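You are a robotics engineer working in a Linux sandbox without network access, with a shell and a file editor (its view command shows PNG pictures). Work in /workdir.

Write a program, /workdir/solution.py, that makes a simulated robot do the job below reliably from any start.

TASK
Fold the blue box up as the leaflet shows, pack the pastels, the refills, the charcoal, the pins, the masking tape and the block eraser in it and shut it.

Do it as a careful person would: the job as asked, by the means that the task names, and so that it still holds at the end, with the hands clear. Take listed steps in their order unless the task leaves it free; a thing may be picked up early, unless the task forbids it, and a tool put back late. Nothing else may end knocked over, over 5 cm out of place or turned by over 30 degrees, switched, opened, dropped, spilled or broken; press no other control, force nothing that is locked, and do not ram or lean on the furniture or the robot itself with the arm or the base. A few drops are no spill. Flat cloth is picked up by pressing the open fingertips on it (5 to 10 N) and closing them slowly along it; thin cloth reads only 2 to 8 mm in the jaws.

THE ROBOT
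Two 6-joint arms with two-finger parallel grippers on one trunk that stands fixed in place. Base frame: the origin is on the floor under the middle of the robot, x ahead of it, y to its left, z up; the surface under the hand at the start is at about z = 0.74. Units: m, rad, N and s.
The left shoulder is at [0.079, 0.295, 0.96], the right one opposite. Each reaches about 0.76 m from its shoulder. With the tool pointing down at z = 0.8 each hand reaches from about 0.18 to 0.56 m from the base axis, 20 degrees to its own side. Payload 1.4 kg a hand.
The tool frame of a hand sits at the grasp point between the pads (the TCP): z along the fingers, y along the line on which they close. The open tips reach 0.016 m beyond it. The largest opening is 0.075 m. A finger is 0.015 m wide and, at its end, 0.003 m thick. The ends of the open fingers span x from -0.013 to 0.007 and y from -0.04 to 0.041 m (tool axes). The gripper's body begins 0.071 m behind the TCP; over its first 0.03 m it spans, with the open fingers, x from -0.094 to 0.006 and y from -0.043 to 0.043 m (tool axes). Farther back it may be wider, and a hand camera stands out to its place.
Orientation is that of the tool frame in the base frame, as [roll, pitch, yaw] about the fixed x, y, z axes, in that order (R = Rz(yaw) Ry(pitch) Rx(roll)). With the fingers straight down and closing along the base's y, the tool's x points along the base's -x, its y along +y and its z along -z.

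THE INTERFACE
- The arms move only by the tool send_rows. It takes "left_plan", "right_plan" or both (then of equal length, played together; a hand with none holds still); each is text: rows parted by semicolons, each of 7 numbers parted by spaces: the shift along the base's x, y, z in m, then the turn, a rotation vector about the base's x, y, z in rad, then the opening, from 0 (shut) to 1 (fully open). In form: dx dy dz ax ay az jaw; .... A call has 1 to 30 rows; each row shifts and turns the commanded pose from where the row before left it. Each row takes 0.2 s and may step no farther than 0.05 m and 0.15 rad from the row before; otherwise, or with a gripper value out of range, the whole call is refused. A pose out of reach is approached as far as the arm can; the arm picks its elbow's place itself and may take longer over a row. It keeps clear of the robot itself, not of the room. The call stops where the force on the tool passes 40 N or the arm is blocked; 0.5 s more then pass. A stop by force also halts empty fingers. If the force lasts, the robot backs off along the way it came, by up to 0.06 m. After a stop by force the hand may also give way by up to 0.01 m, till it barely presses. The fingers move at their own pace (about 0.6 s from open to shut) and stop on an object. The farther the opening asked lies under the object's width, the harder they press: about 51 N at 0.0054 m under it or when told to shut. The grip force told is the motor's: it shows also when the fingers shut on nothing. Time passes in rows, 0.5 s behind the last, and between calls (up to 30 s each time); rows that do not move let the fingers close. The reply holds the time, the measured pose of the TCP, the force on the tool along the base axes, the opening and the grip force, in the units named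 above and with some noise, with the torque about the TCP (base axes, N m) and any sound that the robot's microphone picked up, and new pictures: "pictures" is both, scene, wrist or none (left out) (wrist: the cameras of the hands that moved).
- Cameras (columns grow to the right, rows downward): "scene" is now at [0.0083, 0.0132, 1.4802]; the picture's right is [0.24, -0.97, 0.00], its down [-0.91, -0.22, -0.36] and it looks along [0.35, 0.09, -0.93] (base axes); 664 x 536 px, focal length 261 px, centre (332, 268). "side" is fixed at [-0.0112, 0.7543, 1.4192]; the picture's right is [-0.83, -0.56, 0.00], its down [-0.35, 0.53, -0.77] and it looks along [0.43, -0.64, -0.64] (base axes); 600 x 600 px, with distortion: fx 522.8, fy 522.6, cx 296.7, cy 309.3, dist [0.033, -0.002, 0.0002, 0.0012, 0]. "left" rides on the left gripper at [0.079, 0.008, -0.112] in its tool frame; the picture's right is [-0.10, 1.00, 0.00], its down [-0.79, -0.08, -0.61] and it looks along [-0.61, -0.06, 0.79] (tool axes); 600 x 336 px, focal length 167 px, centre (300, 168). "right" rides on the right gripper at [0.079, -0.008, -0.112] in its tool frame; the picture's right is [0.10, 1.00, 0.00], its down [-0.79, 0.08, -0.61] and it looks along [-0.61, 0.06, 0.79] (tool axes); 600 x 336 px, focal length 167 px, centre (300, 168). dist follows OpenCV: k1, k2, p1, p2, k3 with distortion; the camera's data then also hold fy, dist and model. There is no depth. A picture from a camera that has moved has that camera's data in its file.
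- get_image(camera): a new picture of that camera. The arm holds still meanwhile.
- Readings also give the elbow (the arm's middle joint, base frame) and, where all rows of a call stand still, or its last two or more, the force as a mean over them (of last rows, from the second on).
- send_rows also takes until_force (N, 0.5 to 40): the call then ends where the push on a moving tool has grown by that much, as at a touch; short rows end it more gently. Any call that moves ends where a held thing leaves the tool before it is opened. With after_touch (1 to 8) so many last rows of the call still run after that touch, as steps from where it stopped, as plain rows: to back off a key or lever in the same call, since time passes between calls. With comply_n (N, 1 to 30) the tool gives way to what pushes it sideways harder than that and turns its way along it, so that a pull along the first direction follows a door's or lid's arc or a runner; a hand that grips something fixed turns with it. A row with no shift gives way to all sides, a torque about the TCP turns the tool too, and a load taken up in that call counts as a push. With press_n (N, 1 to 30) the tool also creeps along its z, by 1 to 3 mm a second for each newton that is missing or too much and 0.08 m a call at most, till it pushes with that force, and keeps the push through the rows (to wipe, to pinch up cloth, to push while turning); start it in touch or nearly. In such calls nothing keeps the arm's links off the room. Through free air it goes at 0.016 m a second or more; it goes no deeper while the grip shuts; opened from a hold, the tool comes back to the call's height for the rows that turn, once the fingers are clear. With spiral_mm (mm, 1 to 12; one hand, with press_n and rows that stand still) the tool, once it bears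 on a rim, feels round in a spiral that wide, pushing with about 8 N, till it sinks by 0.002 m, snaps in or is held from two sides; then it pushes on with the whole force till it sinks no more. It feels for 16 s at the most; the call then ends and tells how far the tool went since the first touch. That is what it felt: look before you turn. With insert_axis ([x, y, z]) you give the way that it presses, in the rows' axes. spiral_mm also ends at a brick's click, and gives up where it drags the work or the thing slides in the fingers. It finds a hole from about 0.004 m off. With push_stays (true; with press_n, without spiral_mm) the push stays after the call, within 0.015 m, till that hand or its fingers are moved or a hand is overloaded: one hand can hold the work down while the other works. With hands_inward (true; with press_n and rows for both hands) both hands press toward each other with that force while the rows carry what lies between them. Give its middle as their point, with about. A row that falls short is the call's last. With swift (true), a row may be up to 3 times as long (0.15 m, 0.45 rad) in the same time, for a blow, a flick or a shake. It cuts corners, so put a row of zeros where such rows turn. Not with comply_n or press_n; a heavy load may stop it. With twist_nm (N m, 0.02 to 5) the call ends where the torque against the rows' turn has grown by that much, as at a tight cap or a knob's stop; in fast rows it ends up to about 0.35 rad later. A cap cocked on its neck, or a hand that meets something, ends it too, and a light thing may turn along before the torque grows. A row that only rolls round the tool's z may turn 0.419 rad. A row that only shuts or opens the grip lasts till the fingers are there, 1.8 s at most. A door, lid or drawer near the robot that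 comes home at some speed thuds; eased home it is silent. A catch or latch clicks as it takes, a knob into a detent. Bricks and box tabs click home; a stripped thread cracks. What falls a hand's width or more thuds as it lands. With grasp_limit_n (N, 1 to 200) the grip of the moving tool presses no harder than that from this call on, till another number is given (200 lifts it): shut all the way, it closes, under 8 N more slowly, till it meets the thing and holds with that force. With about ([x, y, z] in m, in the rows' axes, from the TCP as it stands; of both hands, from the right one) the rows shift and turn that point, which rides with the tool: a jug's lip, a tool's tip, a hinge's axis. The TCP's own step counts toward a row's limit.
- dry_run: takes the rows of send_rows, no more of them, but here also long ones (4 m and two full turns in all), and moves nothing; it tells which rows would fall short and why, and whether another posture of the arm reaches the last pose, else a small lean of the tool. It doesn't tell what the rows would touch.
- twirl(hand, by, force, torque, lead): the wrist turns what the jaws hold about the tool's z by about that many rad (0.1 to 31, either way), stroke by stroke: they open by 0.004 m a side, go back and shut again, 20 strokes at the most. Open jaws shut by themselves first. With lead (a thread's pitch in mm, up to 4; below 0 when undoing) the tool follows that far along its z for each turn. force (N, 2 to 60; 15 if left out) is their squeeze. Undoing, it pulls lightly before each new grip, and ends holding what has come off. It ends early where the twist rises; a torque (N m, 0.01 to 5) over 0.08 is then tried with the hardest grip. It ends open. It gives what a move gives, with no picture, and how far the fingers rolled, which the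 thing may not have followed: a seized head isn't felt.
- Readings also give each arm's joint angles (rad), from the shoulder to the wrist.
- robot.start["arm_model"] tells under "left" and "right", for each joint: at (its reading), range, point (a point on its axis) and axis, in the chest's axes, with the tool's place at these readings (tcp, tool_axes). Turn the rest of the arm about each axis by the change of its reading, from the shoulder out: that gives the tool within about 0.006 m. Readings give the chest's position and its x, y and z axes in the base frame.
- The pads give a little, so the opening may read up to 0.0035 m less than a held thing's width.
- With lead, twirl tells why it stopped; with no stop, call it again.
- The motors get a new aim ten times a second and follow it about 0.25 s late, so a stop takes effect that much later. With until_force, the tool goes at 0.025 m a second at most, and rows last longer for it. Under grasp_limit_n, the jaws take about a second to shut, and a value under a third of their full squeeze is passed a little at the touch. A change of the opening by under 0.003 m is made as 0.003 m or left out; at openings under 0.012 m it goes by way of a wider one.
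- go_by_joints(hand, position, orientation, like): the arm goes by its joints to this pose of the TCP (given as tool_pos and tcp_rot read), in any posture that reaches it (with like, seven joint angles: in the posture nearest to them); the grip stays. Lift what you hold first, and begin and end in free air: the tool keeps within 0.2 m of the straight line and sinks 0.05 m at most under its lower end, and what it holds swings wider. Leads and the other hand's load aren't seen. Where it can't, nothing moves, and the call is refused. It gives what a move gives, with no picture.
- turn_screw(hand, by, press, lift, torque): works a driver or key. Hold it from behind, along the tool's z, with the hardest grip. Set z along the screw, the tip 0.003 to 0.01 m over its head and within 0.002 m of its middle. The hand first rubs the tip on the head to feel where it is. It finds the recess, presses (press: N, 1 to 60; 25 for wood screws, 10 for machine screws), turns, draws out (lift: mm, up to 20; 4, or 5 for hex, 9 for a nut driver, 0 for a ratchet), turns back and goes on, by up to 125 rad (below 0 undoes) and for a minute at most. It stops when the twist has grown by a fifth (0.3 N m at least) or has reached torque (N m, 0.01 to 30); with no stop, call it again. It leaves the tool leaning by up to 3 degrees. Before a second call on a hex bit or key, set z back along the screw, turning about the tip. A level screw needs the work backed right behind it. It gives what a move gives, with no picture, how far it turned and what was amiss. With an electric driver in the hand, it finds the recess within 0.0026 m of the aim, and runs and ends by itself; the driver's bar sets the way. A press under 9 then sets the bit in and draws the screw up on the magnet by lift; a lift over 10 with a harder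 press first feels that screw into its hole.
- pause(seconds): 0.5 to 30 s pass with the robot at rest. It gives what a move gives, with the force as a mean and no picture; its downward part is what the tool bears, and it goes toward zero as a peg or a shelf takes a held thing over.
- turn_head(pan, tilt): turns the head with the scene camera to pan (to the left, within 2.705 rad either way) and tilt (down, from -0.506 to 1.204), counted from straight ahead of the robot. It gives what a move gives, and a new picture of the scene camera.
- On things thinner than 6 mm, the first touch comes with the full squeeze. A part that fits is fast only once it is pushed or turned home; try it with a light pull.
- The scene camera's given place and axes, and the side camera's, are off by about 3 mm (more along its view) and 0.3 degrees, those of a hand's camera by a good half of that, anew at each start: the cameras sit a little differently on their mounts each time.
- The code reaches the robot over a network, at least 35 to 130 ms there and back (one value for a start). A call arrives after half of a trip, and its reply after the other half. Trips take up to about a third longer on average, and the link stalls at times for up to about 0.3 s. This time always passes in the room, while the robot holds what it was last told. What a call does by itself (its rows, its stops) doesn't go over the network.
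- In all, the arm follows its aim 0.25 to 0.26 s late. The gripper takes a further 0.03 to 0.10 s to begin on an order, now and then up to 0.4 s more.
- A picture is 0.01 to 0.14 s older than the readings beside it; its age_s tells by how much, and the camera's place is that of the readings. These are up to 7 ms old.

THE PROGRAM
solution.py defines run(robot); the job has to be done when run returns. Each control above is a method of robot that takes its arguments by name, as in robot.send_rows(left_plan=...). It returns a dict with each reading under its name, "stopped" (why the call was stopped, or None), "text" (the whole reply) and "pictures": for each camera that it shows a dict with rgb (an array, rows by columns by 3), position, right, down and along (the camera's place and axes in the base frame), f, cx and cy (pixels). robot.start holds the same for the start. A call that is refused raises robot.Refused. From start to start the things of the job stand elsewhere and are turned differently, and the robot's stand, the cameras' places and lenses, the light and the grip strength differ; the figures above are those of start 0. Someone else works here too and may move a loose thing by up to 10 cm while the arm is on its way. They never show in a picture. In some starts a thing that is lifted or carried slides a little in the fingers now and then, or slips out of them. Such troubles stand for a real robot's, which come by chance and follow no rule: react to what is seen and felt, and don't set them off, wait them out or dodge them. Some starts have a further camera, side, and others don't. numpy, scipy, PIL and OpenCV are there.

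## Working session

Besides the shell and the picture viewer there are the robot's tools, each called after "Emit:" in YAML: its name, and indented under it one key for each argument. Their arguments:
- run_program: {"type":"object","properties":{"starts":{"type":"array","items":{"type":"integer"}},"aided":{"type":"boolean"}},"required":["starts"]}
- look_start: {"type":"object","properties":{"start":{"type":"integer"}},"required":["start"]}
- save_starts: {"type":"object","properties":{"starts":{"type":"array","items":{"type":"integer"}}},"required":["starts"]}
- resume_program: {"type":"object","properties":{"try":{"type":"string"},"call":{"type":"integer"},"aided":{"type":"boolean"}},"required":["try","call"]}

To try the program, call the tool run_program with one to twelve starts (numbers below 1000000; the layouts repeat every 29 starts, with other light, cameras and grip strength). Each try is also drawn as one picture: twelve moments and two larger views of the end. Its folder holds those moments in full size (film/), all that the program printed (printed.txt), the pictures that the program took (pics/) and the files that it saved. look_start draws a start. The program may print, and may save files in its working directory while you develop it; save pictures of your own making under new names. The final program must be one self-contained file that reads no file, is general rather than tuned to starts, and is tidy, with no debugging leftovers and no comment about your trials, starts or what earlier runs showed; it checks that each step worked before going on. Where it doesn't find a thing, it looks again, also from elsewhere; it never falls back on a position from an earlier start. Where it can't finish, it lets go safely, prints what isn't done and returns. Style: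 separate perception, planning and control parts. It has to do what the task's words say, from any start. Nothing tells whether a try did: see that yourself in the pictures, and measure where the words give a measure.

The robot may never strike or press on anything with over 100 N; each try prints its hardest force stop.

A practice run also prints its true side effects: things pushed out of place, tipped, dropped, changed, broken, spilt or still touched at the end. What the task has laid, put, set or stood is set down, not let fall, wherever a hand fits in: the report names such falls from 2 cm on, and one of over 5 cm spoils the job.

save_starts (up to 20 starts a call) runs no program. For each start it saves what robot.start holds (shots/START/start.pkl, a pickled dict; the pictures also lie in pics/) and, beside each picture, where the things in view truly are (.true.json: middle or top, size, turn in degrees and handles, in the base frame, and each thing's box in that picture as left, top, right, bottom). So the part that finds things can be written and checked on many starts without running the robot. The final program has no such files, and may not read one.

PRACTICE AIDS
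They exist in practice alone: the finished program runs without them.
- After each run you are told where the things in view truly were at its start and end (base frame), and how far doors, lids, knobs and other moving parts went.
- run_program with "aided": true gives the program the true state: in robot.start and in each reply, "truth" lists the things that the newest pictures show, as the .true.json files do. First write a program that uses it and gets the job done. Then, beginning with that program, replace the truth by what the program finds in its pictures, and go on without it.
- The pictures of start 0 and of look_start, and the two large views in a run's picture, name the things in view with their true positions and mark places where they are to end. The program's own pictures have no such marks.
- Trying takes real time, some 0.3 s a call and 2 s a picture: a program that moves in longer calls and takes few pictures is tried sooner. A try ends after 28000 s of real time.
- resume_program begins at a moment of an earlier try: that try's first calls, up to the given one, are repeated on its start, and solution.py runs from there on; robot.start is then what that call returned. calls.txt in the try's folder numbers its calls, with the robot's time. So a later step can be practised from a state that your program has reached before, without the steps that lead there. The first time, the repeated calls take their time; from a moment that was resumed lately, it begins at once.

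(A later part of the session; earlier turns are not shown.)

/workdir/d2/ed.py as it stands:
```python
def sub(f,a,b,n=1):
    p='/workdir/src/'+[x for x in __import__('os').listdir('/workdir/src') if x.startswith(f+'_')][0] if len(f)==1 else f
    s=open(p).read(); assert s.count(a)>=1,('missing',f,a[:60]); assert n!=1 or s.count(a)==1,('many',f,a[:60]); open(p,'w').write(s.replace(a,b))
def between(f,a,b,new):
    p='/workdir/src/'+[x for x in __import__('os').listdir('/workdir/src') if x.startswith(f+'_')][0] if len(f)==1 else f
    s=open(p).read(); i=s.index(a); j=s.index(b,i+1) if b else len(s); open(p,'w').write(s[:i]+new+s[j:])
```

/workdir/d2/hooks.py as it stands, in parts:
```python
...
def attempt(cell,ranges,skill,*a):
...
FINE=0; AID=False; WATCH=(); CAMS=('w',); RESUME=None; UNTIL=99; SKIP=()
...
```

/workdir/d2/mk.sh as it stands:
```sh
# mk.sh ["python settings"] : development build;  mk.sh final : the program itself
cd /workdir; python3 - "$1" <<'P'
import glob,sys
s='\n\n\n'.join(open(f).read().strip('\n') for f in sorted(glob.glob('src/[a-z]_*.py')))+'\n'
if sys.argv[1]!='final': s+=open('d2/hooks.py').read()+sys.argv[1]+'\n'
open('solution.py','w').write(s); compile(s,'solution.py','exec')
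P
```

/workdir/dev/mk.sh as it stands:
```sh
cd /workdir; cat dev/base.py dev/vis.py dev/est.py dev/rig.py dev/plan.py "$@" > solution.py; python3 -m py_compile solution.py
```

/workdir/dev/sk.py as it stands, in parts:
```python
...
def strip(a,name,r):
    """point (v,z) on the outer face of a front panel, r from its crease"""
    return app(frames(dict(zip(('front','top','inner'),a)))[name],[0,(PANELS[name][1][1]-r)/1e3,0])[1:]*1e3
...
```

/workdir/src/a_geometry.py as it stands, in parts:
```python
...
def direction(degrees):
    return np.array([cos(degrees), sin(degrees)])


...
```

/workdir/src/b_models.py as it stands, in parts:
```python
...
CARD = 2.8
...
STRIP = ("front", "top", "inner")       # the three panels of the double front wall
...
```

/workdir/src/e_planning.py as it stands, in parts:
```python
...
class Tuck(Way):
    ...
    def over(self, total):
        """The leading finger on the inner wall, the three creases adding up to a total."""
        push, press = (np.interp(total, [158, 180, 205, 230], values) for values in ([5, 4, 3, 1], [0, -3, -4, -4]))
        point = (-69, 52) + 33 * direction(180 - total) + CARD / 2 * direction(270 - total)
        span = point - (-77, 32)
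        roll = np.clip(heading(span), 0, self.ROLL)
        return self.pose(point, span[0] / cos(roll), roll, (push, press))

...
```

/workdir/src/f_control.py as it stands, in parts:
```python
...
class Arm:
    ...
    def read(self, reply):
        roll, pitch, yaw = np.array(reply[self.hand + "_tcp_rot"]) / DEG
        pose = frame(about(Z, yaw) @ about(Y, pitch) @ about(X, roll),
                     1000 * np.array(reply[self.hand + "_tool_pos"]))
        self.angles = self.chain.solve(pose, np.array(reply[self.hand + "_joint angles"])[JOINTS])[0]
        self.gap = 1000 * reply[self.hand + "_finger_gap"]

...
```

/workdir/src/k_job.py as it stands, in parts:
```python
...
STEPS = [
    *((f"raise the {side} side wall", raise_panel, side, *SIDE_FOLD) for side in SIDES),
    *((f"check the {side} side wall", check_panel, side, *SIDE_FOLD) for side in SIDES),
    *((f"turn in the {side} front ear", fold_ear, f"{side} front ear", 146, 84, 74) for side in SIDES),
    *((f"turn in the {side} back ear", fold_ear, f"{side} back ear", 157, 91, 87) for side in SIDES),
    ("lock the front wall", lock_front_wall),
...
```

```bash
cd /workdir; grep -v "see " runs/111_start121/trace.txt | cut -c1-230 | head -60
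```

```text
#224 STEP 8 lock the front wall
#224 Crack  room 20 hand=right cost=0 tilt=0  hold 0,62 
#229   touch prepare:2518 l 1.6 -> 0.4 mount [-1.4  1.2 -0.1] F 5
#234      crack_strip:2597  |r -17,-156,23.8 -17,-173,5.6 g24.8 G0 F-0,-2,3 |l 4,71,3.1 -8,62,2.9 g14.6 G0 F-0,1,15 |box 359,-40,741 y-7 t0 inn=21 nfe=83 nbe=90 fbe=90
#236      crack_strip:2598  |r -17,-91,67.0 -17,-106,66.4 g14.6 G1 F4,1,0 |l 3,69,3.2 -9,60,3.2 g14.6 G0 F-1,-2,14 |box 359,-40,741 y-7 t0 fro=52 top=7 inn=34 ffe=84
#238      crack_strip:2599  |r -16,-106,65.3 g1.9 G56 F1,1,-0 |l 3,71,2.9 -9,62,2.7 g14.6 G0 F1,-0,13 |box 359,-39,741 y-7 t0 top=5 inn=31
#240      crack_strip:2601  |r -16,-114,29.0 -16,-116,30.4 g2.2 G56 F-5,-2,4 |l 8,76,1.8 -4,67,1.4 g14.6 G0 F0,-1,18 |box 359,-39,741 y-7 t0 fro=11 top=10 inn=107
#242      crack_strip:2602  |r -18,-91,73.3 -18,-93,73.2 g2.2 G55 F3,-1,-2 |l 1,66,3.5 -11,57,3.6 g14.6 G0 F-1,1,16 |box 359,-39,742 y-7 t0 fro=67 top=-1 inn=24 nfe=85 ffe=85
#244      crack_strip:2603  |r -16,-53,50.1 -15,-70,46.9 g17.3 G3 F-5,-6,0 |l -1,63,3.9 -13,55,4.2 g14.6 G0 F0,1,14 |box 359,-34,742 y-7 t1 fro=86 top=-6 inn=20 nfe=89 ffe=89
#245 STOP crack_strip:2605 stopped in row 3 (right hand): the held thing left the tool; the commanded pose is now the measured 
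#246      crack_strip:2605  |r -17,-64,50.7 -17,-75,48.8 g11.6 G1 F1,0,-1 |l 3,60,8.3 -9,52,8.4 g14.6 G0 F-1,1,3 |box 359,-28,744 y-7 t2 pas 599,318,753 y91 t0 cha 514,321,753 y81 t0 mas 429,325,754 y90 t0 fro=72 top=-2 inn=23 bac
#248      crack_strip:2608  |r -16,-59,48.5 -16,-70,46.4 g11.6 G3 F-2,-4,-0 |l -7,64,2.9 -19,56,3.1 g14.6 G0 F-0,0,16 |box 359,-27,742 y-7 t1 cha 514,322,753 y81 t0 mas 429,326,754 y90 t0 fro=78 inn=18 bac=1 nbe=99 ffe=87
#250      crack_strip:2609  |r -15,-67,49.2 -15,-70,48.8 g2.4 G56 F-2,0,-6 |l -7,65,2.7 -19,57,2.8 g14.6 G0 F1,-0,15 |box 359,-26,743 y-7 t1 fro=79 inn=4 nfe=87
#252      crack_strip:2610  |r -13,-85,42.3 -13,-88,42.3 g2.7 G56 F-1,7,1 |l 7,79,1.2 -5,70,0.6 g14.3 G0 F-2,-0,20 |box 360,-31,741 y-6 t0 fro=70 top=18 nfe=85 nbe=91 ffe=85
#254      crack_strip:2613  |r -14,-72,49.3 -14,-75,49.0 g2.4 G56 F4,0,-4 |l -2,65,2.8 -14,57,2.8 g14.6 G0 F-0,1,17 |box 360,-31,743 y-6 t1 fro=77 top=2 inn=3 nfe=87 ffe=87
#256      crack_strip:2605  |r -15,-59,53.8 -15,-70,51.8 g11.1 G3 F-2,-5,-4 |l -5,64,2.9 -17,55,3.0 g14.6 G0 F2,-0,13 |box 360,-31,742 y-7 t1 fro=84 top=0 inn=8 nfe=88 nbe=93 ffe=88
#258      crack_strip:2608  |r -15,-59,51.0 -15,-70,48.9 g11.1 G3 F1,-4,4 |l -5,64,2.9 -17,55,3.0 g14.6 G0 F1,-0,12 |box 360,-31,741 y-7 t0 
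#260      crack_strip:2609  |r -15,-69,53.7 -15,-71,53.2 g2.7 G15 F4,1,-5 |l -5,63,3.1 -17,55,3.2 g14.6 G0 F1,0,14 |box 360,-31,743 y-7 t1 fro=82 top=-2 inn=-1 nbe=94
#262      crack_strip:2610  |r -13,-97,43.3 -13,-101,43.5 g3.8 G56 F-2,3,-1 |l 6,81,1.8 -5,72,1.1 g14.3 G0 F0,-1,19 |box 360,-32,743 y-6 t1 fro=52 top=14 inn=30 nfe=84 nbe=91 ffe=84
#264      crack_strip:2616  |r -12,-113,18.2 -12,-116,20.3 g3.5 G56 F3,3,11 |l 8,77,1.9 -3,68,1.2 g14.3 G0 F-1,1,18 |box 360,-32,741 y-6 t0 fro=19 top=81 inn=31
#266      crack_strip:2618  |r -14,-76,49.4 -14,-78,50.7 g2.4 G56 F-3,-8,-1 |l -2,67,1.9 -14,58,1.9 g14.6 G0 F0,0,18 |box 360,-32,741 y-6 t0 fro=76 top=41 inn=6 nfe=86 ffe=86
#268      crack_strip:2619  |r -15,-38,88.7 -15,-72,103.6 g37.3 G0 F0,1,-3 |l -0,68,1.2 -12,60,1.1 g14.6 G0 F0,0,18 |box 360,-32,741 y-6 t0 fro=44 top=43 inn=26 nea=80 nfe=84
#273 => @224 crack_strip () box 360,-31,-6 (err -0.4,1.4,0.4) fro=44/44 top=46/43 inn=24/26
#273 Tuck  room 20 hand=right cost=0 tilt=10  hold 0,35 
#278   touch prepare:2518 l 0.0 -> 0.0 mount [-1.4  1.2 -0.1] F 8
#283      tuck_strip:2633  |r -8,-99,77.4 3,-140,15.1 g75.1 G0 F-2,-1,3 |l 7,32,4.3 -8,30,4.3 g14.9 G0 F-0,-2,12 |box 361,-33,741 y-6 t0 ffe=84
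#285      tuck_strip:2634  |r -7,-34,94.1 4,-76,32.7 g75.1 G0 F-2,-6,-3 |l 6,29,4.9 -9,27,4.9 g14.9 G0 F0,-0,13 |box 361,-33,741 y-6 t0 fro=89 top=41 inn=30 nfe=94 ffe=96
#286 STOP tuck_strip:2635 stopped in row 15 (right hand): the force on the tool passed its limit at 52 N (the readings are fro
#287      tuck_strip:2635  |r -3,-38,48.3 -2,-81,46.3 g43.7 G0 F3,-2,16 |l 8,29,6.8 -7,27,6.7 g14.9 G0 F-0,1,4 |box 361,-32,741 y-6 t0 fro=92 top=25 inn=76 nfe=100 ffe=100
#287 TROUBLE Trouble stopped in row 15 (right hand): the force on the tool passed its limit at 52 N (
#293 => @273 tuck_strip () box 362,-30,-6 (err 2.1,1.6,0.3) fro=49/50 top=58/30 inn=12/43
#293 Crack  room 19 hand=right cost=0 tilt=0  hold 0,62 
#298   touch prepare:2518 l 1.6 -> 0.4 mount [-1.4  1.2 -0.2] F 6
#303      crack_strip:2597  |r -14,-46,91.9 -14,-121,92.0 g75.1 G0 F-2,0,3 |l 8,66,2.0 -4,58,1.9 g15.1 G0 F1,-1,14 |box 360,-32,741 y-6 t0 fro=50 top=30 inn=43 nfe=84 ffe=84
#305      crack_strip:2598  |r -13,-104,34.4 -13,-124,34.5 g20.0 G0 F6,2,-2 |l 9,68,2.4 -3,59,2.1 g15.1 G0 F-0,0,15 |box 360,-32,741 y-6 t0 fro=40 top=26 inn=38
#307      crack_strip:2599  |r -11,-114,34.4 -11,-117,34.3 g2.7 G56 F3,4,-0 |l 7,68,2.2 -5,59,2.0 g15.1 G0 F1,-0,12 |box 361,-33,741 y-6 t0 fro=39 top=31 inn=21
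#309      crack_strip:2601  |r -13,-115,27.2 -13,-117,28.9 g2.7 G56 F-5,-4,5 |l 10,72,2.1 -2,62,1.7 g15.1 G0 F-2,1,16 |box 361,-33,741 y-6 t0 fro=28 top=83 inn=19
#311      crack_strip:2602  |r -13,-81,70.7 -13,-83,70.6 g2.2 G56 F4,1,-3 |l 7,64,4.1 -5,55,4.0 g14.9 G0 F2,2,17 |box 361,-33,751 y-6 t7 fro=73 top=7 inn=1 bac=7 nfe=86 ffe=86
#312 STOP crack_strip:2603 stopped in row 18 (right hand): the held thing left the tool; the commanded pose is now the measured
#313      crack_strip:2603  |r -14,-57,44.7 -14,-73,42.0 g15.9 G1 F1,0,-0 |l 7,57,8.7 -6,48,8.8 g15.1 G0 F0,1,1 |box 360,-22,745 y-7 t3 pas 599,319,753 y90 t0 cha 515,324,753 y80 t0 mas 430,329,754 y89 t0 fro=76 top=10 inn=11 bac=
#315      crack_strip:2605  |r -13,-57,52.9 -13,-68,50.8 g11.3 G2 F2,0,-6 |l 3,56,4.9 -10,48,5.2 g15.1 G0 F-2,1,16 |box 360,-18,746 y-7 t3 pas 599,319,753 y89 t0 cha 514,326,753 y79 t0 mas 430,332,754 y89 t0 top=6 inn=7 nbe=103
#317      crack_strip:2608  |r -13,-55,46.2 -14,-66,44.1 g11.3 G3 F-1,-4,1 |l 1,57,3.4 -12,49,3.7 g15.1 G0 F-0,1,16 |box 360,-18,743 y-7 t1 fro=81 top=5 inn=6 bac=1 nfe=88 nbe=102 ffe=88
#319      crack_strip:2609  |r -13,-66,49.8 -13,-68,49.2 g2.7 G17 F4,1,-7 |l 2,58,3.4 -11,50,3.7 g15.1 G0 F-0,0,16 |box 360,-18,745 y-7 t3 mas 430,332,754 y88 t0 fro=77 top=-1 inn=4 bac=3 nbe=103
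#321      crack_strip:2610  |r -9,-89,42.0 -9,-93,42.0 g3.8 G56 F-4,4,-1 |l 15,74,1.7 3,65,1.0 g15.1 G0 F-1,1,18 |box 361,-28,743 y-5 t1 fro=67 top=27 inn=0 bac=1 nfe=84 nbe=91 ffe=84
#323      crack_strip:2616  |r -9,-116,16.6 -9,-118,18.0 g2.4 G56 F0,-0,11 |l 11,72,2.2 -1,63,1.5 g15.1 G0 F-0,-1,17 |box 361,-29,741 y-5 t0 fro=18 top=99 inn=12
#325      crack_strip:2618  |r -10,-79,48.8 -10,-81,50.2 g2.4 G56 F-6,-9,-1 |l 3,63,2.5 -10,54,2.5 g15.1 G0 F-1,-0,16 |box 361,-29,741 y-5 t0 fro=77 top=43 inn=4 nfe=87 ffe=86
#327      crack_strip:2619  |r -10,-37,86.1 -10,-71,100.8 g37.3 G0 F2,1,-2 |l 4,66,2.0 -8,58,1.9 g15.1 G0 F-1,-0,14 |box 361,-29,741 y-5 t0 fro=44 top=52 inn=25 nfe=84
#332 => @293 crack_strip () box 362,-28,-5 (err 1.0,1.5,-0.0) fro=45/44 top=47/52 inn=29/25
#332 Tuck  room 20 hand=right cost=0 tilt=10  hold 0,35 
#338   touch prepare:2518 l -0.2 -> -0.1 mount [-1.4  1.2 -0.2] F 8
#343      tuck_strip:2633  |r -9,-100,76.0 2,-141,13.7 g75.1 G0 F-0,-1,3 |l 6,32,4.9 -9,30,4.8 g14.6 G0 F0,-3,9 |box 362,-31,741 y-5 t0 ffe=84
#345      tuck_strip:2633  |r -6,-99,77.5 6,-140,15.3 g75.1 G0 F1,-1,-3 |box 362,-31,741 y-5 t0 
#347      tuck_strip:2634  |r -6,-36,93.7 5,-78,32.2 g75.1 G0 F-2,-5,-3 |l 6,30,5.2 -9,29,5.1 g14.6 G0 F1,-1,12 |box 362,-30,741 y-5 t0 fro=86 top=50 inn=29 nfe=94 ffe=96
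#349      tuck_strip:2635  |r -5,-58,18.6 -5,-77,19.1 g18.6 G3 F-0,-1,6 |l 6,33,4.3 -9,32,4.2 g14.6 G0 F-2,0,15 |box 362,-29,741 y-5 t0 fro=89 top=77 inn=89 nfe=90 ffe=90
#351      tuck_strip:2637  |r -5,-66,20.3 -4,-75,20.4 g8.6 G38 F7,4,-5 |l 6,33,4.4 -9,32,4.3 g14.6 G0 F0,-0,15 |box 362,-29,741 y-5 t0 fro=90 top=69 inn=111
#353      tuck_strip:2641  |r -4,-66,23.4 -4,-75,23.5 g8.4 G38 F1,2,-11 |l 6,33,4.8 -9,32,4.7 g14.6 G0 F-1,1,17 |box 362,-29,743 y-5 t1 top=68 inn=112
#355      tuck_strip:2642  |r -5,-67,18.6 -5,-76,18.7 g8.4 G38 F3,3,12 |l 6,33,4.3 -9,32,4.2 g14.6 G0 F0,-1,13 |box 362,-29,741 y-5 t0 
#357      tuck_strip:2642  |r -6,-68,17.9 -5,-76,18.0 g8.4 G38 F1,-0,23 |l 6,34,4.2 -9,32,4.1 g14.6 G0 F-1,-0,13 |box 362,-29,741 y-5 t0 
#359      tuck_strip:2642  |r -6,-67,17.6 -6,-76,17.8 g8.4 G38 F-0,-2,24 |l 6,34,4.2 -9,32,4.1 g14.6 G0 F-1,-0,14 |box 362,-29,741 y-5 t0 
#361      tuck_strip:2642  |r -5,-68,17.1 -5,-77,17.3 g8.4 G39 F1,-0,24 |l 6,34,4.2 -9,32,4.1 g14.6 G0 F-0,-1,14 |box 362,-29,741 y-5 t0 
```

```bash
cd /workdir; cat > tmp/q2.py <<'E'
import glob,re
rows=[]
for f in sorted(glob.glob('runs/*/trace.txt')):
    r=f.split('/')[1]
    if int(r.split('_')[0])<84: continue
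    prev=None;ch=None;tk=None;tr=''
    for l in open(f):
        if 'crack_strip ()' in l and '=>' in l:
            m=re.findall(r'(fro|top|inn)=[-\d]+/([-\d]+)',l); prev=[int(x[1]) for x in m]; e=re.search(r'err ([-\d.]+),([-\d.]+)',l); odd=re.findall(r'!\w+=[-\d/]+',l)
        if re.search(r'#\d+ Crack ',l): ch=re.search(r'tilt=(\d+).*hold ([-\d,]+)',l); ch=ch and ch.groups()
        if re.search(r'#\d+ Tuck ',l): tk=re.search(r'hand=(\w).*tilt=(\d+).*hold ([-\d,]+)',l); tk=tk and tk.groups(); tr=''
        if 'TROUBLE' in l: tr=l.split('Trouble')[-1].strip()[:22]
        if 'see tuck_strip' in l: e2=re.search(r'err ([-\d.]+),([-\d.]+)',l)
        if 'tuck_strip ()' in l and '=>' in l and prev and len(prev)==3:
            m=[int(x[1]) for x in re.findall(r'(fro|top|inn)=[-\d]+/([-\d]+)',l)]
            if len(m)==3: rows.append((prev[1],r,prev,ch,tk,m,tr,e2 and e2.groups(),odd))
            prev=None
for x in sorted(rows,key=lambda x:x[0]): print('OK  ' if x[5][0]>85 else 'FAIL',x[1].replace('_start','/'),x[2],x[3] and x[3][1],x[4] and ' '.join(x[4]),x[5] if x[5][0]<=85 else '',x[6],x[7] and x[7][1],*x[8])
E
python3 tmp/q2.py | tr -d "'" 
```

```text
FAIL 108/122 [29, 40, 58] 0,100 r 10 0,35 [51, 38, 58] stopped in row 15 (rig 7.5 !nea=84/76 !far=81/76
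OK   113/143 [28, 42, 42] 0,62 r 10 0,50   -2.2 !ffe=71/84
FAIL 111/121 [44, 43, 26] 0,62 r 10 0,35 [50, 30, 43] stopped in row 15 (rig 3.0
FAIL 112/145 [30, 43, 35] 0,62 r 10 0,50 [51, 31, 72]  -0.4
OK   102/108 [45, 45, 26] 0,62 r 10 0,35   1.9
OK   084/59 [39, 46, 29] 0,62 r 10 0,50   5.6
FAIL 108/122 [47, 46, 23] 0,100 r 10 0,35 [50, 39, 47] stopped in row 15 (rig 7.9
OK   102/111 [50, 47, 25] 0,62 r 10 0,50   4.5 !nea=88/82
FAIL 102/130 [50, 47, 15] 0,62 r 10 0,50 [51, 36, 55] stopped in row 16 (rig 3.7
OK   108/122 [42, 47, 28] 0,100 r 10 0,35   7.0
FAIL 093/101 [44, 48, 28] 0,62 r 10 0,50 [52, 50, 64]  -1.0
FAIL 108/122 [41, 48, 27] 0,100 r 10 0,35 [52, 47, 68]  7.1
FAIL 102/130 [45, 49, 20] 0,62 r 10 0,62 [52, 50, 63]  2.4 !nfe=74/84 !ffe=90/84
OK   108/137 [43, 49, 28] 0,100 r 10 0,35   0.5
FAIL 108/146 [51, 49, 15] 0,100 r 10 0,35 [53, 53, 21] stopped in row 12 (rig 2.7
OK   089/70 [44, 50, 25] 0,62 r 10 0,50   2.1
OK   089/78 [43, 50, 26] 0,62 r 10 0,50   -0.9
OK   093/106 [43, 50, 26] 0,62 r 10 0,50   3.9
FAIL 102/109 [45, 50, 26] 0,62 r 10 0,35 [51, 53, 51]  2.3
OK   106/120 [43, 50, 27] 0,62 r 20 0,35   4.2
OK   108/123 [44, 50, 25] 0,100 r 10 0,35   1.6
OK   108/143 [47, 50, 20] 0,82 r 10 0,50   -3.5
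OK   112/145 [34, 50, 26] 0,62 r 10 0,50   -1.6
OK   084/64 [46, 51, 26] 0,62 r 10 0,50   2.0
FAIL 089/69 [41, 51, 32] 0,62 r 10 0,50 [52, 51, 63]  2.8
OK   089/77 [42, 51, 28] 0,62 r 10 0,50   0.6 !nea=89/84
OK   093/103 [45, 51, 26] 0,62 r 10 0,50   3.9 !nea=88/82
OK   093/105 [41, 51, 23] 0,62 r 10 0,50   3.2
FAIL 102/109 [49, 51, 9] 0,62 r 10 0,35 [52, 38, 69]  4.5
OK   106/114 [44, 51, 24] 0,62 r 10 0,50   0.6
OK   106/118 [42, 51, 27] 0,62 r 10 0,35   6.0 !ffe=90/84
FAIL 108/148 [42, 51, 23] 0,100 r 10 0,62 [51, 37, 66]  5.5
FAIL 084/62 [42, 52, 22] 0,62 r 10 0,50 [52, 52, 64]  1.9
OK   084/62 [43, 52, 17] 0,62 r 10 0,50   2.4
OK   093/101 [44, 52, 16] 0,62 r 10 0,50   -1.4 !ffe=89/84
OK   093/102 [46, 52, 24] 0,62 r 10 0,50   2.2
FAIL 093/105 [48, 52, 21] 0,62 r 10 0,50 [52, 52, 64]  3.4
OK   102/130 [41, 52, 23] 0,62 r 10 0,62   2.1
FAIL 108/123 [44, 52, 17] 0,100 r 10 0,35 [50, 32, 51] stopped in row 15 (rig 1.0
OK   111/121 [44, 52, 25] 0,62 r 10 0,35   3.6
OK   084/65 [39, 53, 32] 0,62 r 10 0,50   4.0 !nea=89/84
OK   084/68 [38, 53, 30] 0,62 r 10 0,50   5.9
OK   102/109 [40, 53, 25] 0,62 r 10 0,35   3.3
OK   106/119 [39, 53, 26] 0,62 r 10 0,62   4.4
FAIL 102/110 [41, 54, 28] 0,62 r 10 0,50 [51, 57, 57]  2.8
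FAIL 102/110 [41, 54, 17] 0,62 r 10 0,50 [51, 55, 57]  3.6
FAIL 102/112 [41, 54, 29] 0,62 r 10 0,50 [52, 55, 56]  -0.7
OK   102/129 [41, 54, 14] 0,62 r 20 0,35  stopped in row 2 (righ 1.8
OK   108/148 [40, 54, 26] 0,100 r 10 0,62   4.8
FAIL 102/109 [44, 55, 12] 0,62 r 10 0,35 [51, 56, 45] the inner wall does no 2.8
FAIL 102/133 [42, 55, 27] 0,62 r 10 0,50 [51, 57, 55]  1.7
OK   084/61 [37, 56, 30] 0,62 r 10 0,50   1.7
OK   089/69 [42, 56, 16] 0,62 r 10 0,50   5.3
OK   093/104 [43, 56, 26] 0,62 r 10 0,50   2.1
FAIL 102/112 [40, 56, 18] 0,62 r 10 0,50 [52, 54, 57]  0.4
OK   089/71 [40, 57, 26] 0,62 r 10 0,50   1.4
OK   089/76 [40, 57, 24] 0,62 r 10 0,50   2.3
FAIL 102/110 [39, 57, 18] 0,62 r 10 0,50 [52, 55, 58]  5.6
OK   102/112 [41, 57, 13] 0,62 r 10 0,50   0.9
FAIL 102/130 [42, 57, 25] 0,62 r 10 0,35 [51, 50, 57]  4.3
OK   106/115 [37, 57, 30] 0,62 r 10 0,50   1.3
OK   093/107 [37, 58, 28] 0,62 r 10 0,50   -0.9
OK   106/113 [41, 58, 26] 0,62 r 10 0,35   3.3
OK   089/75 [38, 59, 25] 0,62 r 10 0,50   2.4
FAIL 102/110 [42, 59, 10] 0,62 r 10 0,50 [52, 57, 56]  3.9
OK   110/146 [30, 59, 25] 0,62 r 10 0,62   1.0
OK   089/74 [39, 60, 28] 0,62 r 10 0,50   5.6
FAIL 102/110 [39, 60, 6] 0,62 r 20 0,50 [51, 60, 50]  4.3
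OK   102/133 [38, 60, 14] 0,62 r 10 0,50   3.7
OK   084/60 [36, 61, 27] 0,62 r 20 0,50   6.5
OK   102/110 [38, 61, 7] 0,62 r 20 0,50  stopped in row 2 (righ 2.8
FAIL 102/129 [41, 61, 26] 0,62 r 20 0,35 [50, 63, 43]  3.0
FAIL 108/122 [38, 61, 25] 0,100 r 10 0,35 [50, 61, 50] the inner wall does no 7.2
OK   084/67 [35, 62, 28] 0,62 r 10 0,50   2.0
OK   112/145 [90, 76, 102] 0,62 r 10 0,50   -5.9 !nfe=81/90 !ffe=79/90
```

```bash
cd /workdir; grep -E "=> .*(tuck|crack)_strip" runs/108_start122/trace.txt runs/108_start148/trace.txt runs/108_start123/trace.txt runs/112_start145/trace.txt | sed 's/box.*)//' | cut -c1-150; tail -3 runs/111_start121/calls.txt | cut -c1-200; head -3 runs/111_start121/calls.txt | cut -c1-200; grep -v "see " runs/112_start145/trace.txt | grep tuck_strip | cut -c1-230 | head -12
```

```text
runs/108_start122/trace.txt:#251 => @217 crack_strip ()  fro=46/38 top=-5/61 inn=83/25
runs/108_start122/trace.txt:#271 => @251 tuck_strip ()  fro=40/50 top=41/61 inn=92/50
runs/108_start122/trace.txt:#295 => @271 crack_strip ()  fro=41/41 top=49/48 inn=27/27
runs/108_start122/trace.txt:#344 => @295 tuck_strip ()  fro=56/52 top=22/47 inn=93/68
runs/108_start122/trace.txt:#371 => @344 crack_strip ()  fro=26/29 top=46/40 inn=55/58 !nea=84/76 !far=81/76
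runs/108_start122/trace.txt:#388 => @371 tuck_strip ()  fro=54/51 top=35/38 inn=57/58
runs/108_start122/trace.txt:#417 => @388 crack_strip ()  fro=48/47 top=59/46 inn=8/23
runs/108_start122/trace.txt:#434 => @417 tuck_strip ()  fro=51/50 top=58/39 inn=24/47
runs/108_start122/trace.txt:#463 => @434 crack_strip ()  fro=43/42 top=51/47 inn=23/28
runs/108_start122/trace.txt:#517 => @463 tuck_strip ()  fro=91/90 top=115/79 inn=43/100 !ffe=82/90
runs/108_start148/trace.txt:#298 => @252 crack_strip ()  fro=42/43 top=4/1 inn=31/32
runs/108_start148/trace.txt:#333 => @298 crack_strip ()  fro=44/46 top=7/2 inn=20/24
runs/108_start148/trace.txt:#365 => @333 crack_strip ()  fro=47/47 top=-3/1 inn=30/24
runs/108_start148/trace.txt:#392 => @365 crack_strip ()  fro=42/42 top=49/51 inn=25/23
runs/108_start148/trace.txt:#436 => @392 tuck_strip ()  fro=54/51 top=25/37 inn=77/66 !ffe=94/89
runs/108_start148/trace.txt:#460 => @436 crack_strip ()  fro=47/40 top=16/54 inn=57/26
runs/108_start148/trace.txt:#486 => @460 tuck_strip ()  fro=89/90 top=94/81 inn=54/98 !nfe=82/90
runs/108_start123/trace.txt:#313 => @266 crack_strip ()  fro=44/45 top=7/11 inn=25/19 !far=85/79 !ffe=76/84
runs/108_start123/trace.txt:#343 => @313 crack_strip ()  fro=45/44 top=49/52 inn=20/17
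runs/108_start123/trace.txt:#360 => @343 tuck_strip ()  fro=51/50 top=27/32 inn=56/51
runs/108_start123/trace.txt:#386 => @360 crack_strip ()  fro=45/44 top=65/50 inn=7/25
runs/108_start123/trace.txt:#414 => @386 tuck_strip ()  fro=89/90 top=99/80 inn=88/99 !nfe=84/90 !ffe=81/90
runs/112_start145/trace.txt:#334 => @282 crack_strip ()  fro=27/30 top=66/43 inn=15/35
runs/112_start145/trace.txt:#392 => @334 tuck_strip ()  fro=54/51 top=21/31 inn=83/72
runs/112_start145/trace.txt:#432 => @392 crack_strip ()  fro=34/34 top=68/50 inn=7/26
runs/112_start145/trace.txt:#489 => @432 tuck_strip ()  fro=79/90 top=6/76 inn=103/102 !nea=81/89 !nfe=83/90 !ffe=78/90
runs/112_start145/trace.txt:#514 => @489 crack_strip ()  fro=91/90 top=55/76 inn=98/102 !nfe=81/90 !ffe=79/90
runs/112_start145/trace.txt:#575 => @514 tuck_strip ()  fro=91/90 top=4/78 inn=8/101
431 810.0 s send_rows
432 810.0 s get_image
433 814.8 s send_rows
1 2.6 s send_rows
2 3.7 s turn_head
3 3.8 s get_image
#345      tuck_strip:2633  |r -8,-99,77.8 4,-140,16.1 g75.0 G0 F-0,-1,2 |l 5,48,4.5 -10,46,4.5 g14.9 G0 F2,-2,10 |box 406,-2,741 y23 t0 nbe=91
#347      tuck_strip:2634  |r -8,-34,96.0 2,-75,34.2 g75.0 G1 F11,-4,-2 |l 4,46,5.6 -11,44,5.6 g14.9 G0 F2,-0,8 |box 406,-1,741 y23 t0 fro=87 top=40 nfe=97 ffe=90
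#349      tuck_strip:2635  |r -7,-56,15.6 -7,-76,15.8 g19.7 G3 F0,0,5 |l 5,50,4.5 -10,48,4.5 g14.9 G0 F3,-2,9 |box 405,1,741 y23 t0 fro=89 top=63 inn=101 nfe=90 ffe=90
#351      tuck_strip:2637  |r -7,-66,17.7 -7,-75,17.8 g8.4 G40 F6,4,-3 |l 5,50,4.5 -10,48,4.5 g14.9 G0 F1,-2,10 |box 405,1,742 y23 t0 fro=90 top=66 inn=114
#353      tuck_strip:2641  |r -6,-66,21.8 -6,-75,22.0 g8.8 G13 F3,2,-8 |l 5,50,4.9 -10,48,4.9 g14.9 G0 F0,-0,12 |box 405,1,743 y23 t2 top=64 inn=116 bac=2
#355      tuck_strip:2642  |r -9,-67,13.5 -9,-76,13.6 g9.0 G12 F2,2,15 |l 5,51,4.3 -10,49,4.2 g14.9 G0 F-0,-2,11 |box 405,1,741 y23 t0 bac=0
#357      tuck_strip:2642  |r -10,-66,7.0 -10,-76,7.1 g9.2 G14 F-1,-1,18 |l 5,51,4.2 -10,49,4.1 g14.9 G0 F0,-2,12 |box 405,1,741 y23 t0 
#359      tuck_strip:2642  |r -10,-67,6.7 -10,-75,6.8 g8.8 G13 F-1,-1,16 |l 5,51,4.2 -10,49,4.1 g14.9 G0 F-1,-1,11 |box 405,1,741 y23 t0 
#359   sink tuck_strip:2642 tip -10,-71,6.8 F 16 G 13 g 8.8 top=64.8 inn=115.0 lid=None
#361      tuck_strip:2645  |r -11,-60,18.3 -11,-77,18.4 g17.0 G1 F-0,1,-2 |l 5,51,4.3 -10,49,4.3 g14.9 G0 F-0,-1,11 |box 405,1,741 y23 t0 fro=89 top=57 inn=110
#363      tuck_strip:2637  |r -11,-66,18.4 -11,-74,18.6 g8.4 G51 F-2,-1,-0 |l 5,51,4.2 -10,49,4.2 g14.9 G0 F-0,-1,12 |box 405,1,742 y23 t0 fro=90 top=60 inn=119
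#365      tuck_strip:2641  |r -10,-66,23.3 -10,-75,23.5 g8.6 G18 F-3,-2,-6 |l 5,51,4.4 -10,49,4.4 g14.9 G0 F-1,1,15 |box 405,1,742 y23 t1 top=59 inn=120
```

```bash
cd /workdir; sed -n 112,279p src/b_models.py
```

```text
CARD = 2.8


@dataclass(frozen=True)
class Panel:
    """A piece of the blank, in the box frame with the blank flat."""
    parent: str
    hinge: tuple        # a point on its crease
    outward: float      # heading from the crease to the opposite edge
    outline: list

    @property
    def across(self):
        return np.r_[direction(self.outward), 0]

    @property
    def axis(self):
        return np.cross(self.across, Z)

    @property
    def depth(self):
        """From the hinge point straight across to the opposite edge."""
        corners = np.array(self.outline) - self.hinge
        along, across = corners @ self.axis[:2], corners @ self.across[:2]
        return np.interp(0, *np.transpose(sorted(zip(along[across > 1], across[across > 1]))))

    @property
    def width(self):
        return np.ptp(np.array(self.outline) @ self.axis[:2])


def blank_panels():
    def mirrored(half):
        return half + [(-u, v) for u, v in half[::-1]]

    panels = {
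        "floor": Panel("", (0, 0), 0, mirrored([(96.4, -74.1), (96.4, 74.1)])),
        "front": Panel("floor", (0, -74.1), -90, mirrored([(97.8, -121.2), (97.8, -74.1)])),
        "top": Panel("front", (0, -121.2), -90, mirrored([(93.6, -127.9), (93.6, -121.2)])),
        "inner": Panel("top", (0, -127.9), -90, mirrored([
            (36, -172.6), (37.5, -175.4), (68.5, -175.4), (70, -172.6), (90.5, -172.6),
            (93.6, -127.9)])),
        "back": Panel("floor", (0, 74.1), 90, mirrored([(96.4, 74.1), (96.4, 122)])),
        "lid": Panel("back", (0, 121.2), 90, mirrored([(92.5, 121.2), (92.5, 259.2)])),
        "flap": Panel("lid", (0, 259.2), 90, mirrored([(87, 259.2), (75, 297.5)]))}
    for side, sign, outward in (("near", -1, 180), ("far", 1, 0)):
        for name, parent, hinge, way, outline in (
                (side, "floor", (96.4, 0), outward,
                 [(96.4, -71.5), (143.4, -71.5), (143.4, 71.5), (96.4, 71.5)]),
                (side + " front ear", side, (120, -70.8), -90,
                 [(99.6, -130), (131, -130), (141.5, -110.5), (141.5, -70.8), (99.6, -70.8)]),
                (side + " back ear", side, (120, 70.5), 90,
                 [(99.6, 70.5), (141.5, 70.5), (141.5, 105), (131, 125), (99.6, 125)]),
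                (side + " wing", "lid", (92, 203), outward,
                 [(92, 127), (98.5, 128), (105, 132), (112, 139), (121, 151.5), (131, 169),
                  (131, 237), (92, 252)])):
            panels[name] = Panel(parent, (sign * hinge[0], hinge[1]), way,
                                 [(sign * u, v) for u, v in outline][::sign])
    return panels


PANELS = blank_panels()
CREASES = [name for name in PANELS if name != "floor"]
SIDES = ("near", "far")
STRIP = ("front", "top", "inner")       # the three panels of the double front wall


def lineage(name):
    """The creases that carry a panel."""
    return [] if name == "floor" else [name] + lineage(PANELS[name].parent)


def panel_frames(angles):
    """For each panel the motion from the flat blank to where it is."""
    frames = {"floor": np.eye(4)}
    for name in CREASES:
        panel = PANELS[name]
        fold = np.r_[ZERO, panel.axis * angles.get(name, 0) * DEG]
        frames[name] = frames[panel.parent] @ twisted(fold, np.r_[panel.hinge, CARD / 2])
    return frames


def crease_moment(name, angle, rest):
    """The moment (N mm) that holds a crease at an angle beyond where it rests."""
    per_mm = np.interp(angle, [45, 86, 120, 160], [1.7, 1.25, 1.0, 0.9])
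    return PANELS[name].width * per_mm * np.clip((angle - rest) / 25, 0, 1)


@dataclass(frozen=True)
class Box:
    x: float
    y: float
    yaw: float
    angles: dict

    @property
    def pose(self):
        return frame(about(Z, self.yaw), (self.x, self.y, TABLE))

    def folded(self, angles):
        return replace(self, angles={**self.angles, **angles})

    def placed(self, x, y, yaw):
        return replace(self, x=x, y=y, yaw=yaw)

    def toward(self, other, share):
        return self.placed(*(a + share * (b - a) for a, b in
                             ((self.x, other.x), (self.y, other.y), (self.yaw, other.yaw))))

    def corners(self):
        """The corners of all panels, in the base frame."""
        frames = panel_frames(self.angles)
        return np.vstack([apply(self.pose @ frames[name], [(*p, 0) for p in panel.outline])
                          for name, panel in PANELS.items()])



@dataclass(frozen=True)
class Item:
    """A thing to pack.  Its spot is the pose of the middle of its underside, x along its length."""
    name: str
    size: tuple         # length, width, height
    slot: tuple         # where it goes on the floor of the box, its length along u
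    colour: tuple       # against the white of the table
    pattern: str        # of its top: "print", "brand", "label", "core", "sleeve" or "plain"

    @property
    def round(self):
        return self.size[0] == self.size[1]

    @property
    def home(self):
        return frame(origin=(*self.slot, CARD))

    @property
    def overturned(self):
        """As it may come to lie after a fall."""
        long, wide, high = self.size
        on_side = replace(self, size=(long, high, wide), pattern=self.pattern.replace("print", "brand"))
        return [on_side] * (not self.round) + [replace(self, pattern="plain")] * (self.pattern in ("print", "label"))

    def outside(self, x, y):
        """How far points lie outside its outline."""
        if self.round:
            return np.hypot(x, y) - self.size[0] / 2
        return np.maximum(abs(x) - self.size[0] / 2, abs(y) - self.size[1] / 2)

    def paint(self, x, y):
        """The light that its top gives off, which is the square of what a picture reads."""
        off, across = self.outside(x, y), y / self.size[1]
        if self.pattern == "print":     # a thin border and two lines of text
            text = 0.38 * (abs(across - 0.135) < 3.9 / self.size[1]) + 0.19 * (abs(across + 0.26) < 0.08)
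            ink = 0.7 * ramp(abs(off + self.size[1] / 12), 1, 0) + text * (abs(x) < 0.375 * self.size[0])
        else:
            ink = {"brand": 0.35 * (abs(across) < 0.22) * (abs(x) < 0.35 * self.size[0]), "label": off < -3.7,
                   "core": off < -8.5, "sleeve": abs(x + 6.5) < 15, "plain": 0 * off}[self.pattern]
        plain = np.square(self.colour)
        return plain + ink[..., None] * ((0.02 if self.pattern == "core" else 1) - plain)


# The slots leave room for the fingers, and along the walls for the lid's wings and flap.
ITEMS = [
    Item("pastels", (72, 40, 17), (-46, 26), (0.93, 0.48, 0.1), "print"),
    Item("refills", (70, 20, 16), (42, -16), (0.24, 0.56, 0.56), "print"),
    Item("charcoal", (68, 28, 16), (-42, -27), (0.14, 0.14, 0.14), "print"),
    Item("pins", (40, 40, 17), (62, 25), (0.75, 0.15, 0.13), "label"),
    Item("masking tape", (41, 41, 18), (16, 35), (0.95, 0.8, 0.18), "core"),
    Item("block eraser", (52, 22, 16), (42, -43), (1.0, 0.62, 0.77), "sleeve")]
```

```bash
cd /workdir; cat > tmp/e5.py <<'E'
exec(open('/workdir/d2/ed.py').read())
between('e','    def over(self, total):','        span = point - (-77, 32)','''    def over(self, total):
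        """The leading finger on the inner wall, the three creases adding up to a total.

        It begins close to the wall top, so that this bends first and the wall clears the ears.
        """
        push, press, out = (np.interp(total, [150, 175, 205, 230], values)
                            for values in ([5, 5, 3, 1], [0, -8, -7, -4], [20, 20, 25, 33]))
        point = (-69, 52) + out * direction(180 - total) + CARD / 2 * direction(270 - total)
''')
E
python3 tmp/e5.py; grep -n "def over" -A14 src/e_planning.py; cat > tmp/x1.py <<'E'
RESUME=[('111_start121',273,8),('112_start145',334,8),('108_start122',417,8),('108_start148',392,8),('108_start123',343,8)]; UNTIL=8; WATCH=('tuck_strip',); CAMS=('scene',); FINE=2
STEPS[8]=('x',lambda c:attempt(c,dict(zip(STRIP, [(0, 90, 15), (9, 99, 30), (8, 98, 18)])),tuck_strip))
E
bash d2/mk.sh "$(cat tmp/x1.py)"; python3 -c "import solution" && echo ok
```

```text
314:    def over(self, total):
315-        """The leading finger on the inner wall, the three creases adding up to a total.
316-
317-        It begins close to the wall top, so that this bends first and the wall clears the ears.
318-        """
319-        push, press, out = (np.interp(total, [150, 175, 205, 230], values)
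320-                            for values in ([5, 5, 3, 1], [0, -8, -7, -4], [20, 20, 25, 33]))
321-        point = (-69, 52) + out * direction(180 - total) + CARD / 2 * direction(270 - total)
322-        span = point - (-77, 32)
323-        roll = np.clip(heading(span), 0, self.ROLL)
324-        return self.pose(point, span[0] / cos(roll), roll, (push, press))
325-
326-    def clamp(self, height, press=0):
327-        return self.pose((-66, height), 9.5, -1, (0, -press)).opened(0)
328-
--
883:    def overlooks(self, x, y):
884-        """For each hand that can: (hand, waypoint) from which a place on the table shows."""
885-        found, results, target = slabs([self.box.angles]), [], np.array([x, y, TABLE + HOVER + 25])
886-        for hand, chain in self.chains.items():
887-            points = [hand_at(target, chain.bearing(target), tilt, gap=OPEN) for tilt in (0, 15, 30)]
888-            poses = poses_of(points)[0]
889-            usable = ((self._reach(hand, poses, OPEN)[0] > 10)
890-                      & (off_card(apply(invert(self.box.pose) @ poses, hand_points(OPEN)), found) > 15))
891-            results += [(hand, waypoint) for waypoint in itertools.compress(points, usable)][:1]
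892-        return results
893-
894-    def lookouts(self, names, cameras):
895-        """For each hand that can: (worth, hand, waypoint) from which the creases' angles show best."""
896-        columns = [3 + CREASES.index(name) for name in names]
897-        carried = np.flatnonzero(CARRIED[MARK_PANEL][:, np.array(columns) - 3].any(1))
ok
```

```bash
cd /workdir; sed -i 's/FINE=2/FINE=0/' tmp/x1.py; bash d2/mk.sh "$(cat tmp/x1.py)"; python3 -c "import solution" && echo ok
```

```text
ok
```

Emit:
resume_program:
  try: "111_start121"
  call: 273
  aided: true

```text
start 121: the program ran to its end; ended at 620 s after 21 calls; force stops 1, the hardest at 44 N; side effects: none; picture: runs/114_start121/film.png
truly, at the start (base frame, m): blue box middle [0.441, -0.107, 0.741], turned 6.0 degrees; pastels middle [0.598, 0.316, 0.753], turned 93.0 degrees; blue box inside top [0.441, -0.105, 0.743], turned 6.0 degrees; refills middle [0.484, -0.518, 0.753], turned 32.0 degrees; charcoal middle [0.513, 0.318, 0.753], turned 83.0 degrees; pins middle [0.444, -0.443, 0.753], turned 22.0 degrees; masking tape middle [0.428, 0.32, 0.754], turned 92.0 degrees; block eraser middle [0.404, -0.368, 0.753], turned 31.0 degrees; blue box left front ear middle [0.332, -0.219, 0.741], turned to -0.0 degrees (shut 90.0, open 0.0); blue box wall top middle [0.454, -0.231, 0.741], turned to -0.0 degrees (shut 90.0, open 0.0); blue box inner wall middle [0.456, -0.257, 0.741], turned to 0.0 degrees (shut 90.0, open 0.0); blue box front wall middle [0.451, -0.204, 0.741], turned to -0.0 degrees (shut 90.0, open 0.0); blue box left side middle [0.321, -0.119, 0.741], turned to 0.0 degrees (shut 90.0, open 0.0); blue box right front ear middle [0.57, -0.194, 0.741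], turned to -0.0 degrees (shut 90.0, open 0.0); cork pad middle [0.444, -0.443, 0.742], turned 28.0 degrees; blue box right side middle [0.56, -0.095, 0.741], turned to 0.0 degrees (shut 90.0, open 0.0)
truly, at the end (base frame, m): blue box middle [0.361, -0.032, 0.742], turned -6.0 degrees; pastels middle [0.599, 0.318, 0.753], turned 91.0 degrees; blue box inside top [0.361, -0.03, 0.743], turned -6.0 degrees; refills middle [0.484, -0.518, 0.753], turned 32.0 degrees; charcoal middle [0.514, 0.322, 0.753], turned 81.0 degrees; pins middle [0.444, -0.443, 0.753], turned 22.0 degrees; masking tape middle [0.429, 0.326, 0.754], turned 90.0 degrees; block eraser middle [0.404, -0.368, 0.753], turned 31.0 degrees; cork pad middle [0.444, -0.443, 0.742], turned 28.0 degrees; blue box lid flap middle [0.39, 0.245, 0.742], turned to 0.2 degrees (shut 90.0, open 0.0); blue box left lid wing middle [0.272, 0.172, 0.742], turned to 0.2 degrees (shut 90.0, open 0.0); felt pad middle [0.514, 0.322, 0.742], turned 87.0 degrees; blue box inner wall middle [0.352, -0.121, 0.804], turned to 30.1 degrees (shut 90.0, open 0.0); blue box wall top middle [0.35, -0.135, 0.782], turned to 43.6 degrees (shut 90.0, open 0.0); blue box lid middle [0.381, 0.157, 0.742], turned to -0.1 degrees (shut 90.0, open 0.0); blue box front wall middle [0.352, -0.12, 0.76], turned to 50.9 degrees (shut 90.0, open 0.0)
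truly, parts that move: blue box left front ear turns from 90 (shut) to 0 (open) degrees: -0 at the start, -0 to 103.6 on the way, 84 at the end; blue box wall top turns from 90 (shut) to 0 (open) degrees: -0 at the start, -6.2 to 81.1 on the way, 43.6 at the end; blue box inner wall turns from 90 (shut) to 0 (open) degrees: 0 at the start, -1.2 to 106.7 on the way, 30.1 at the end; blue box front wall turns from 90 (shut) to 0 (open) degrees: -0 at the start, -0 to 92.4 on the way, 50.9 at the end; blue box left side turns from 90 (shut) to 0 (open) degrees: 0 at the start, 0 to 84.3 on the way, 81.2 at the end; blue box right front ear turns from 90 (shut) to 0 (open) degrees: -0 at the start, -0 to 103.7 on the way, 83.9 at the end; blue box right side turns from 90 (shut) to 0 (open) degrees: 0 at the start, 0 to 82.9 on the way, 81.2 at the end; blue box lid flap turns from 90 (shut) to 0 (open) degrees: 0.2 at the start, 0.2 to 0.2 on the way, 0.2 at the end
| 8@273 [Trouble stopped in row 13 (right hand): the force on the tool passed] tu:51,57/44,14/30 FAILED t=620 cpu=2
```

Emit:
resume_program:
  try: "112_start145"
  call: 334
  aided: true

```text
start 145: the program ran to its end; ended at 815 s after 66 calls; force stops 0; side effects: none; picture: runs/115_start145/film.png
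truly, at the start (base frame, m): blue box middle [0.448, -0.008, 0.741], turned 14.0 degrees; pastels middle [0.371, 0.411, 0.753], turned -77.0 degrees; blue box inside top [0.448, -0.006, 0.743], turned 14.0 degrees; refills middle [0.54, -0.273, 0.753], turned 94.0 degrees; charcoal middle [0.455, 0.424, 0.753], turned -87.0 degrees; pins middle [0.455, -0.273, 0.753], turned 84.0 degrees; masking tape middle [0.539, 0.437, 0.754], turned -78.0 degrees; block eraser middle [0.37, -0.273, 0.753], turned 93.0 degrees; blue box left front ear middle [0.356, -0.134, 0.741], turned to -0.0 degrees (shut 90.0, open 0.0); blue box left side middle [0.331, -0.037, 0.741], turned to 0.0 degrees (shut 90.0, open 0.0); blue box front wall middle [0.472, -0.103, 0.741], turned to -0.0 degrees (shut 90.0, open 0.0); blue box left back ear middle [0.308, 0.057, 0.741], turned to 0.0 degrees (shut 90.0, open 0.0); blue box wall top middle [0.478, -0.129, 0.741], turned to -0.0 degrees (shut 90.0, open 0.0); blue box inner wall middle [0.485, -0.154, 0.741], turned to -0.0 degrees (shut 90.0, open 0.0); blue box back wall middle [0.424, 0.087, 0.741], turned to -0.0 degrees (shut 90.0, open 0.0); cork pad middle [0.455, -0.273, 0.742], turned 90.0 degrees
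truly, at the end (base frame, m): blue box middle [0.405, 0.002, 0.741], turned 23.0 degrees; pastels middle [0.371, 0.416, 0.753], turned -78.0 degrees; blue box inside top [0.404, 0.004, 0.743], turned 23.0 degrees; refills middle [0.54, -0.273, 0.753], turned 94.0 degrees; charcoal middle [0.455, 0.427, 0.753], turned -88.0 degrees; pins middle [0.455, -0.273, 0.753], turned 84.0 degrees; masking tape middle [0.539, 0.439, 0.754], turned -80.0 degrees; block eraser middle [0.37, -0.273, 0.753], turned 93.0 degrees; blue box lid flap middle [0.294, 0.258, 0.742], turned to 0.1 degrees (shut 90.0, open 0.0); felt pad middle [0.455, 0.428, 0.742], turned -83.0 degrees; cork pad middle [0.455, -0.273, 0.742], turned 90.0 degrees; blue box lid middle [0.329, 0.177, 0.741], turned to -0.0 degrees (shut 90.0, open 0.0); blue box right lid wing middle [0.429, 0.223, 0.742], turned to 0.6 degrees (shut 90.0, open 0.0); blue box left lid wing middle [0.227, 0.136, 0.742], turned to 0.1 degrees (shut 90.0, open 0.0); blue box left front ear middle [0.369, -0.093, 0.768], turned to 84.1 degrees (shut 90.0, open 0.0)
truly, parts that move: blue box left front ear turns from 90 (shut) to 0 (open) degrees: -0 at the start, -0 to 94.1 on the way, 84.1 at the end; blue box left side turns from 90 (shut) to 0 (open) degrees: 0 at the start, 0 to 90.2 on the way, 82.9 at the end; blue box front wall turns from 90 (shut) to 0 (open) degrees: -0 at the start, -0 to 90.5 on the way, 51.1 at the end; blue box left back ear turns from 90 (shut) to 0 (open) degrees: 0 at the start, 0 to 119.5 on the way, 90.7 at the end; blue box wall top turns from 90 (shut) to 0 (open) degrees: -0 at the start, -0 to 79 on the way, 43.6 at the end; blue box inner wall turns from 90 (shut) to 0 (open) degrees: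 -0 at the start, -0 to 119.5 on the way, 66.9 at the end; blue box back wall turns from 90 (shut) to 0 (open) degrees: -0 at the start, -0 to 1.4 on the way, 0 at the end; blue box right front ear turns from 90 (shut) to 0 (open) degrees: 82.3 at the start, 82.3 to 90 on the way, 84.3 at the end
| 8@334 tu:52,35/44,76/67 | END@399 t=815 cpu=5
```

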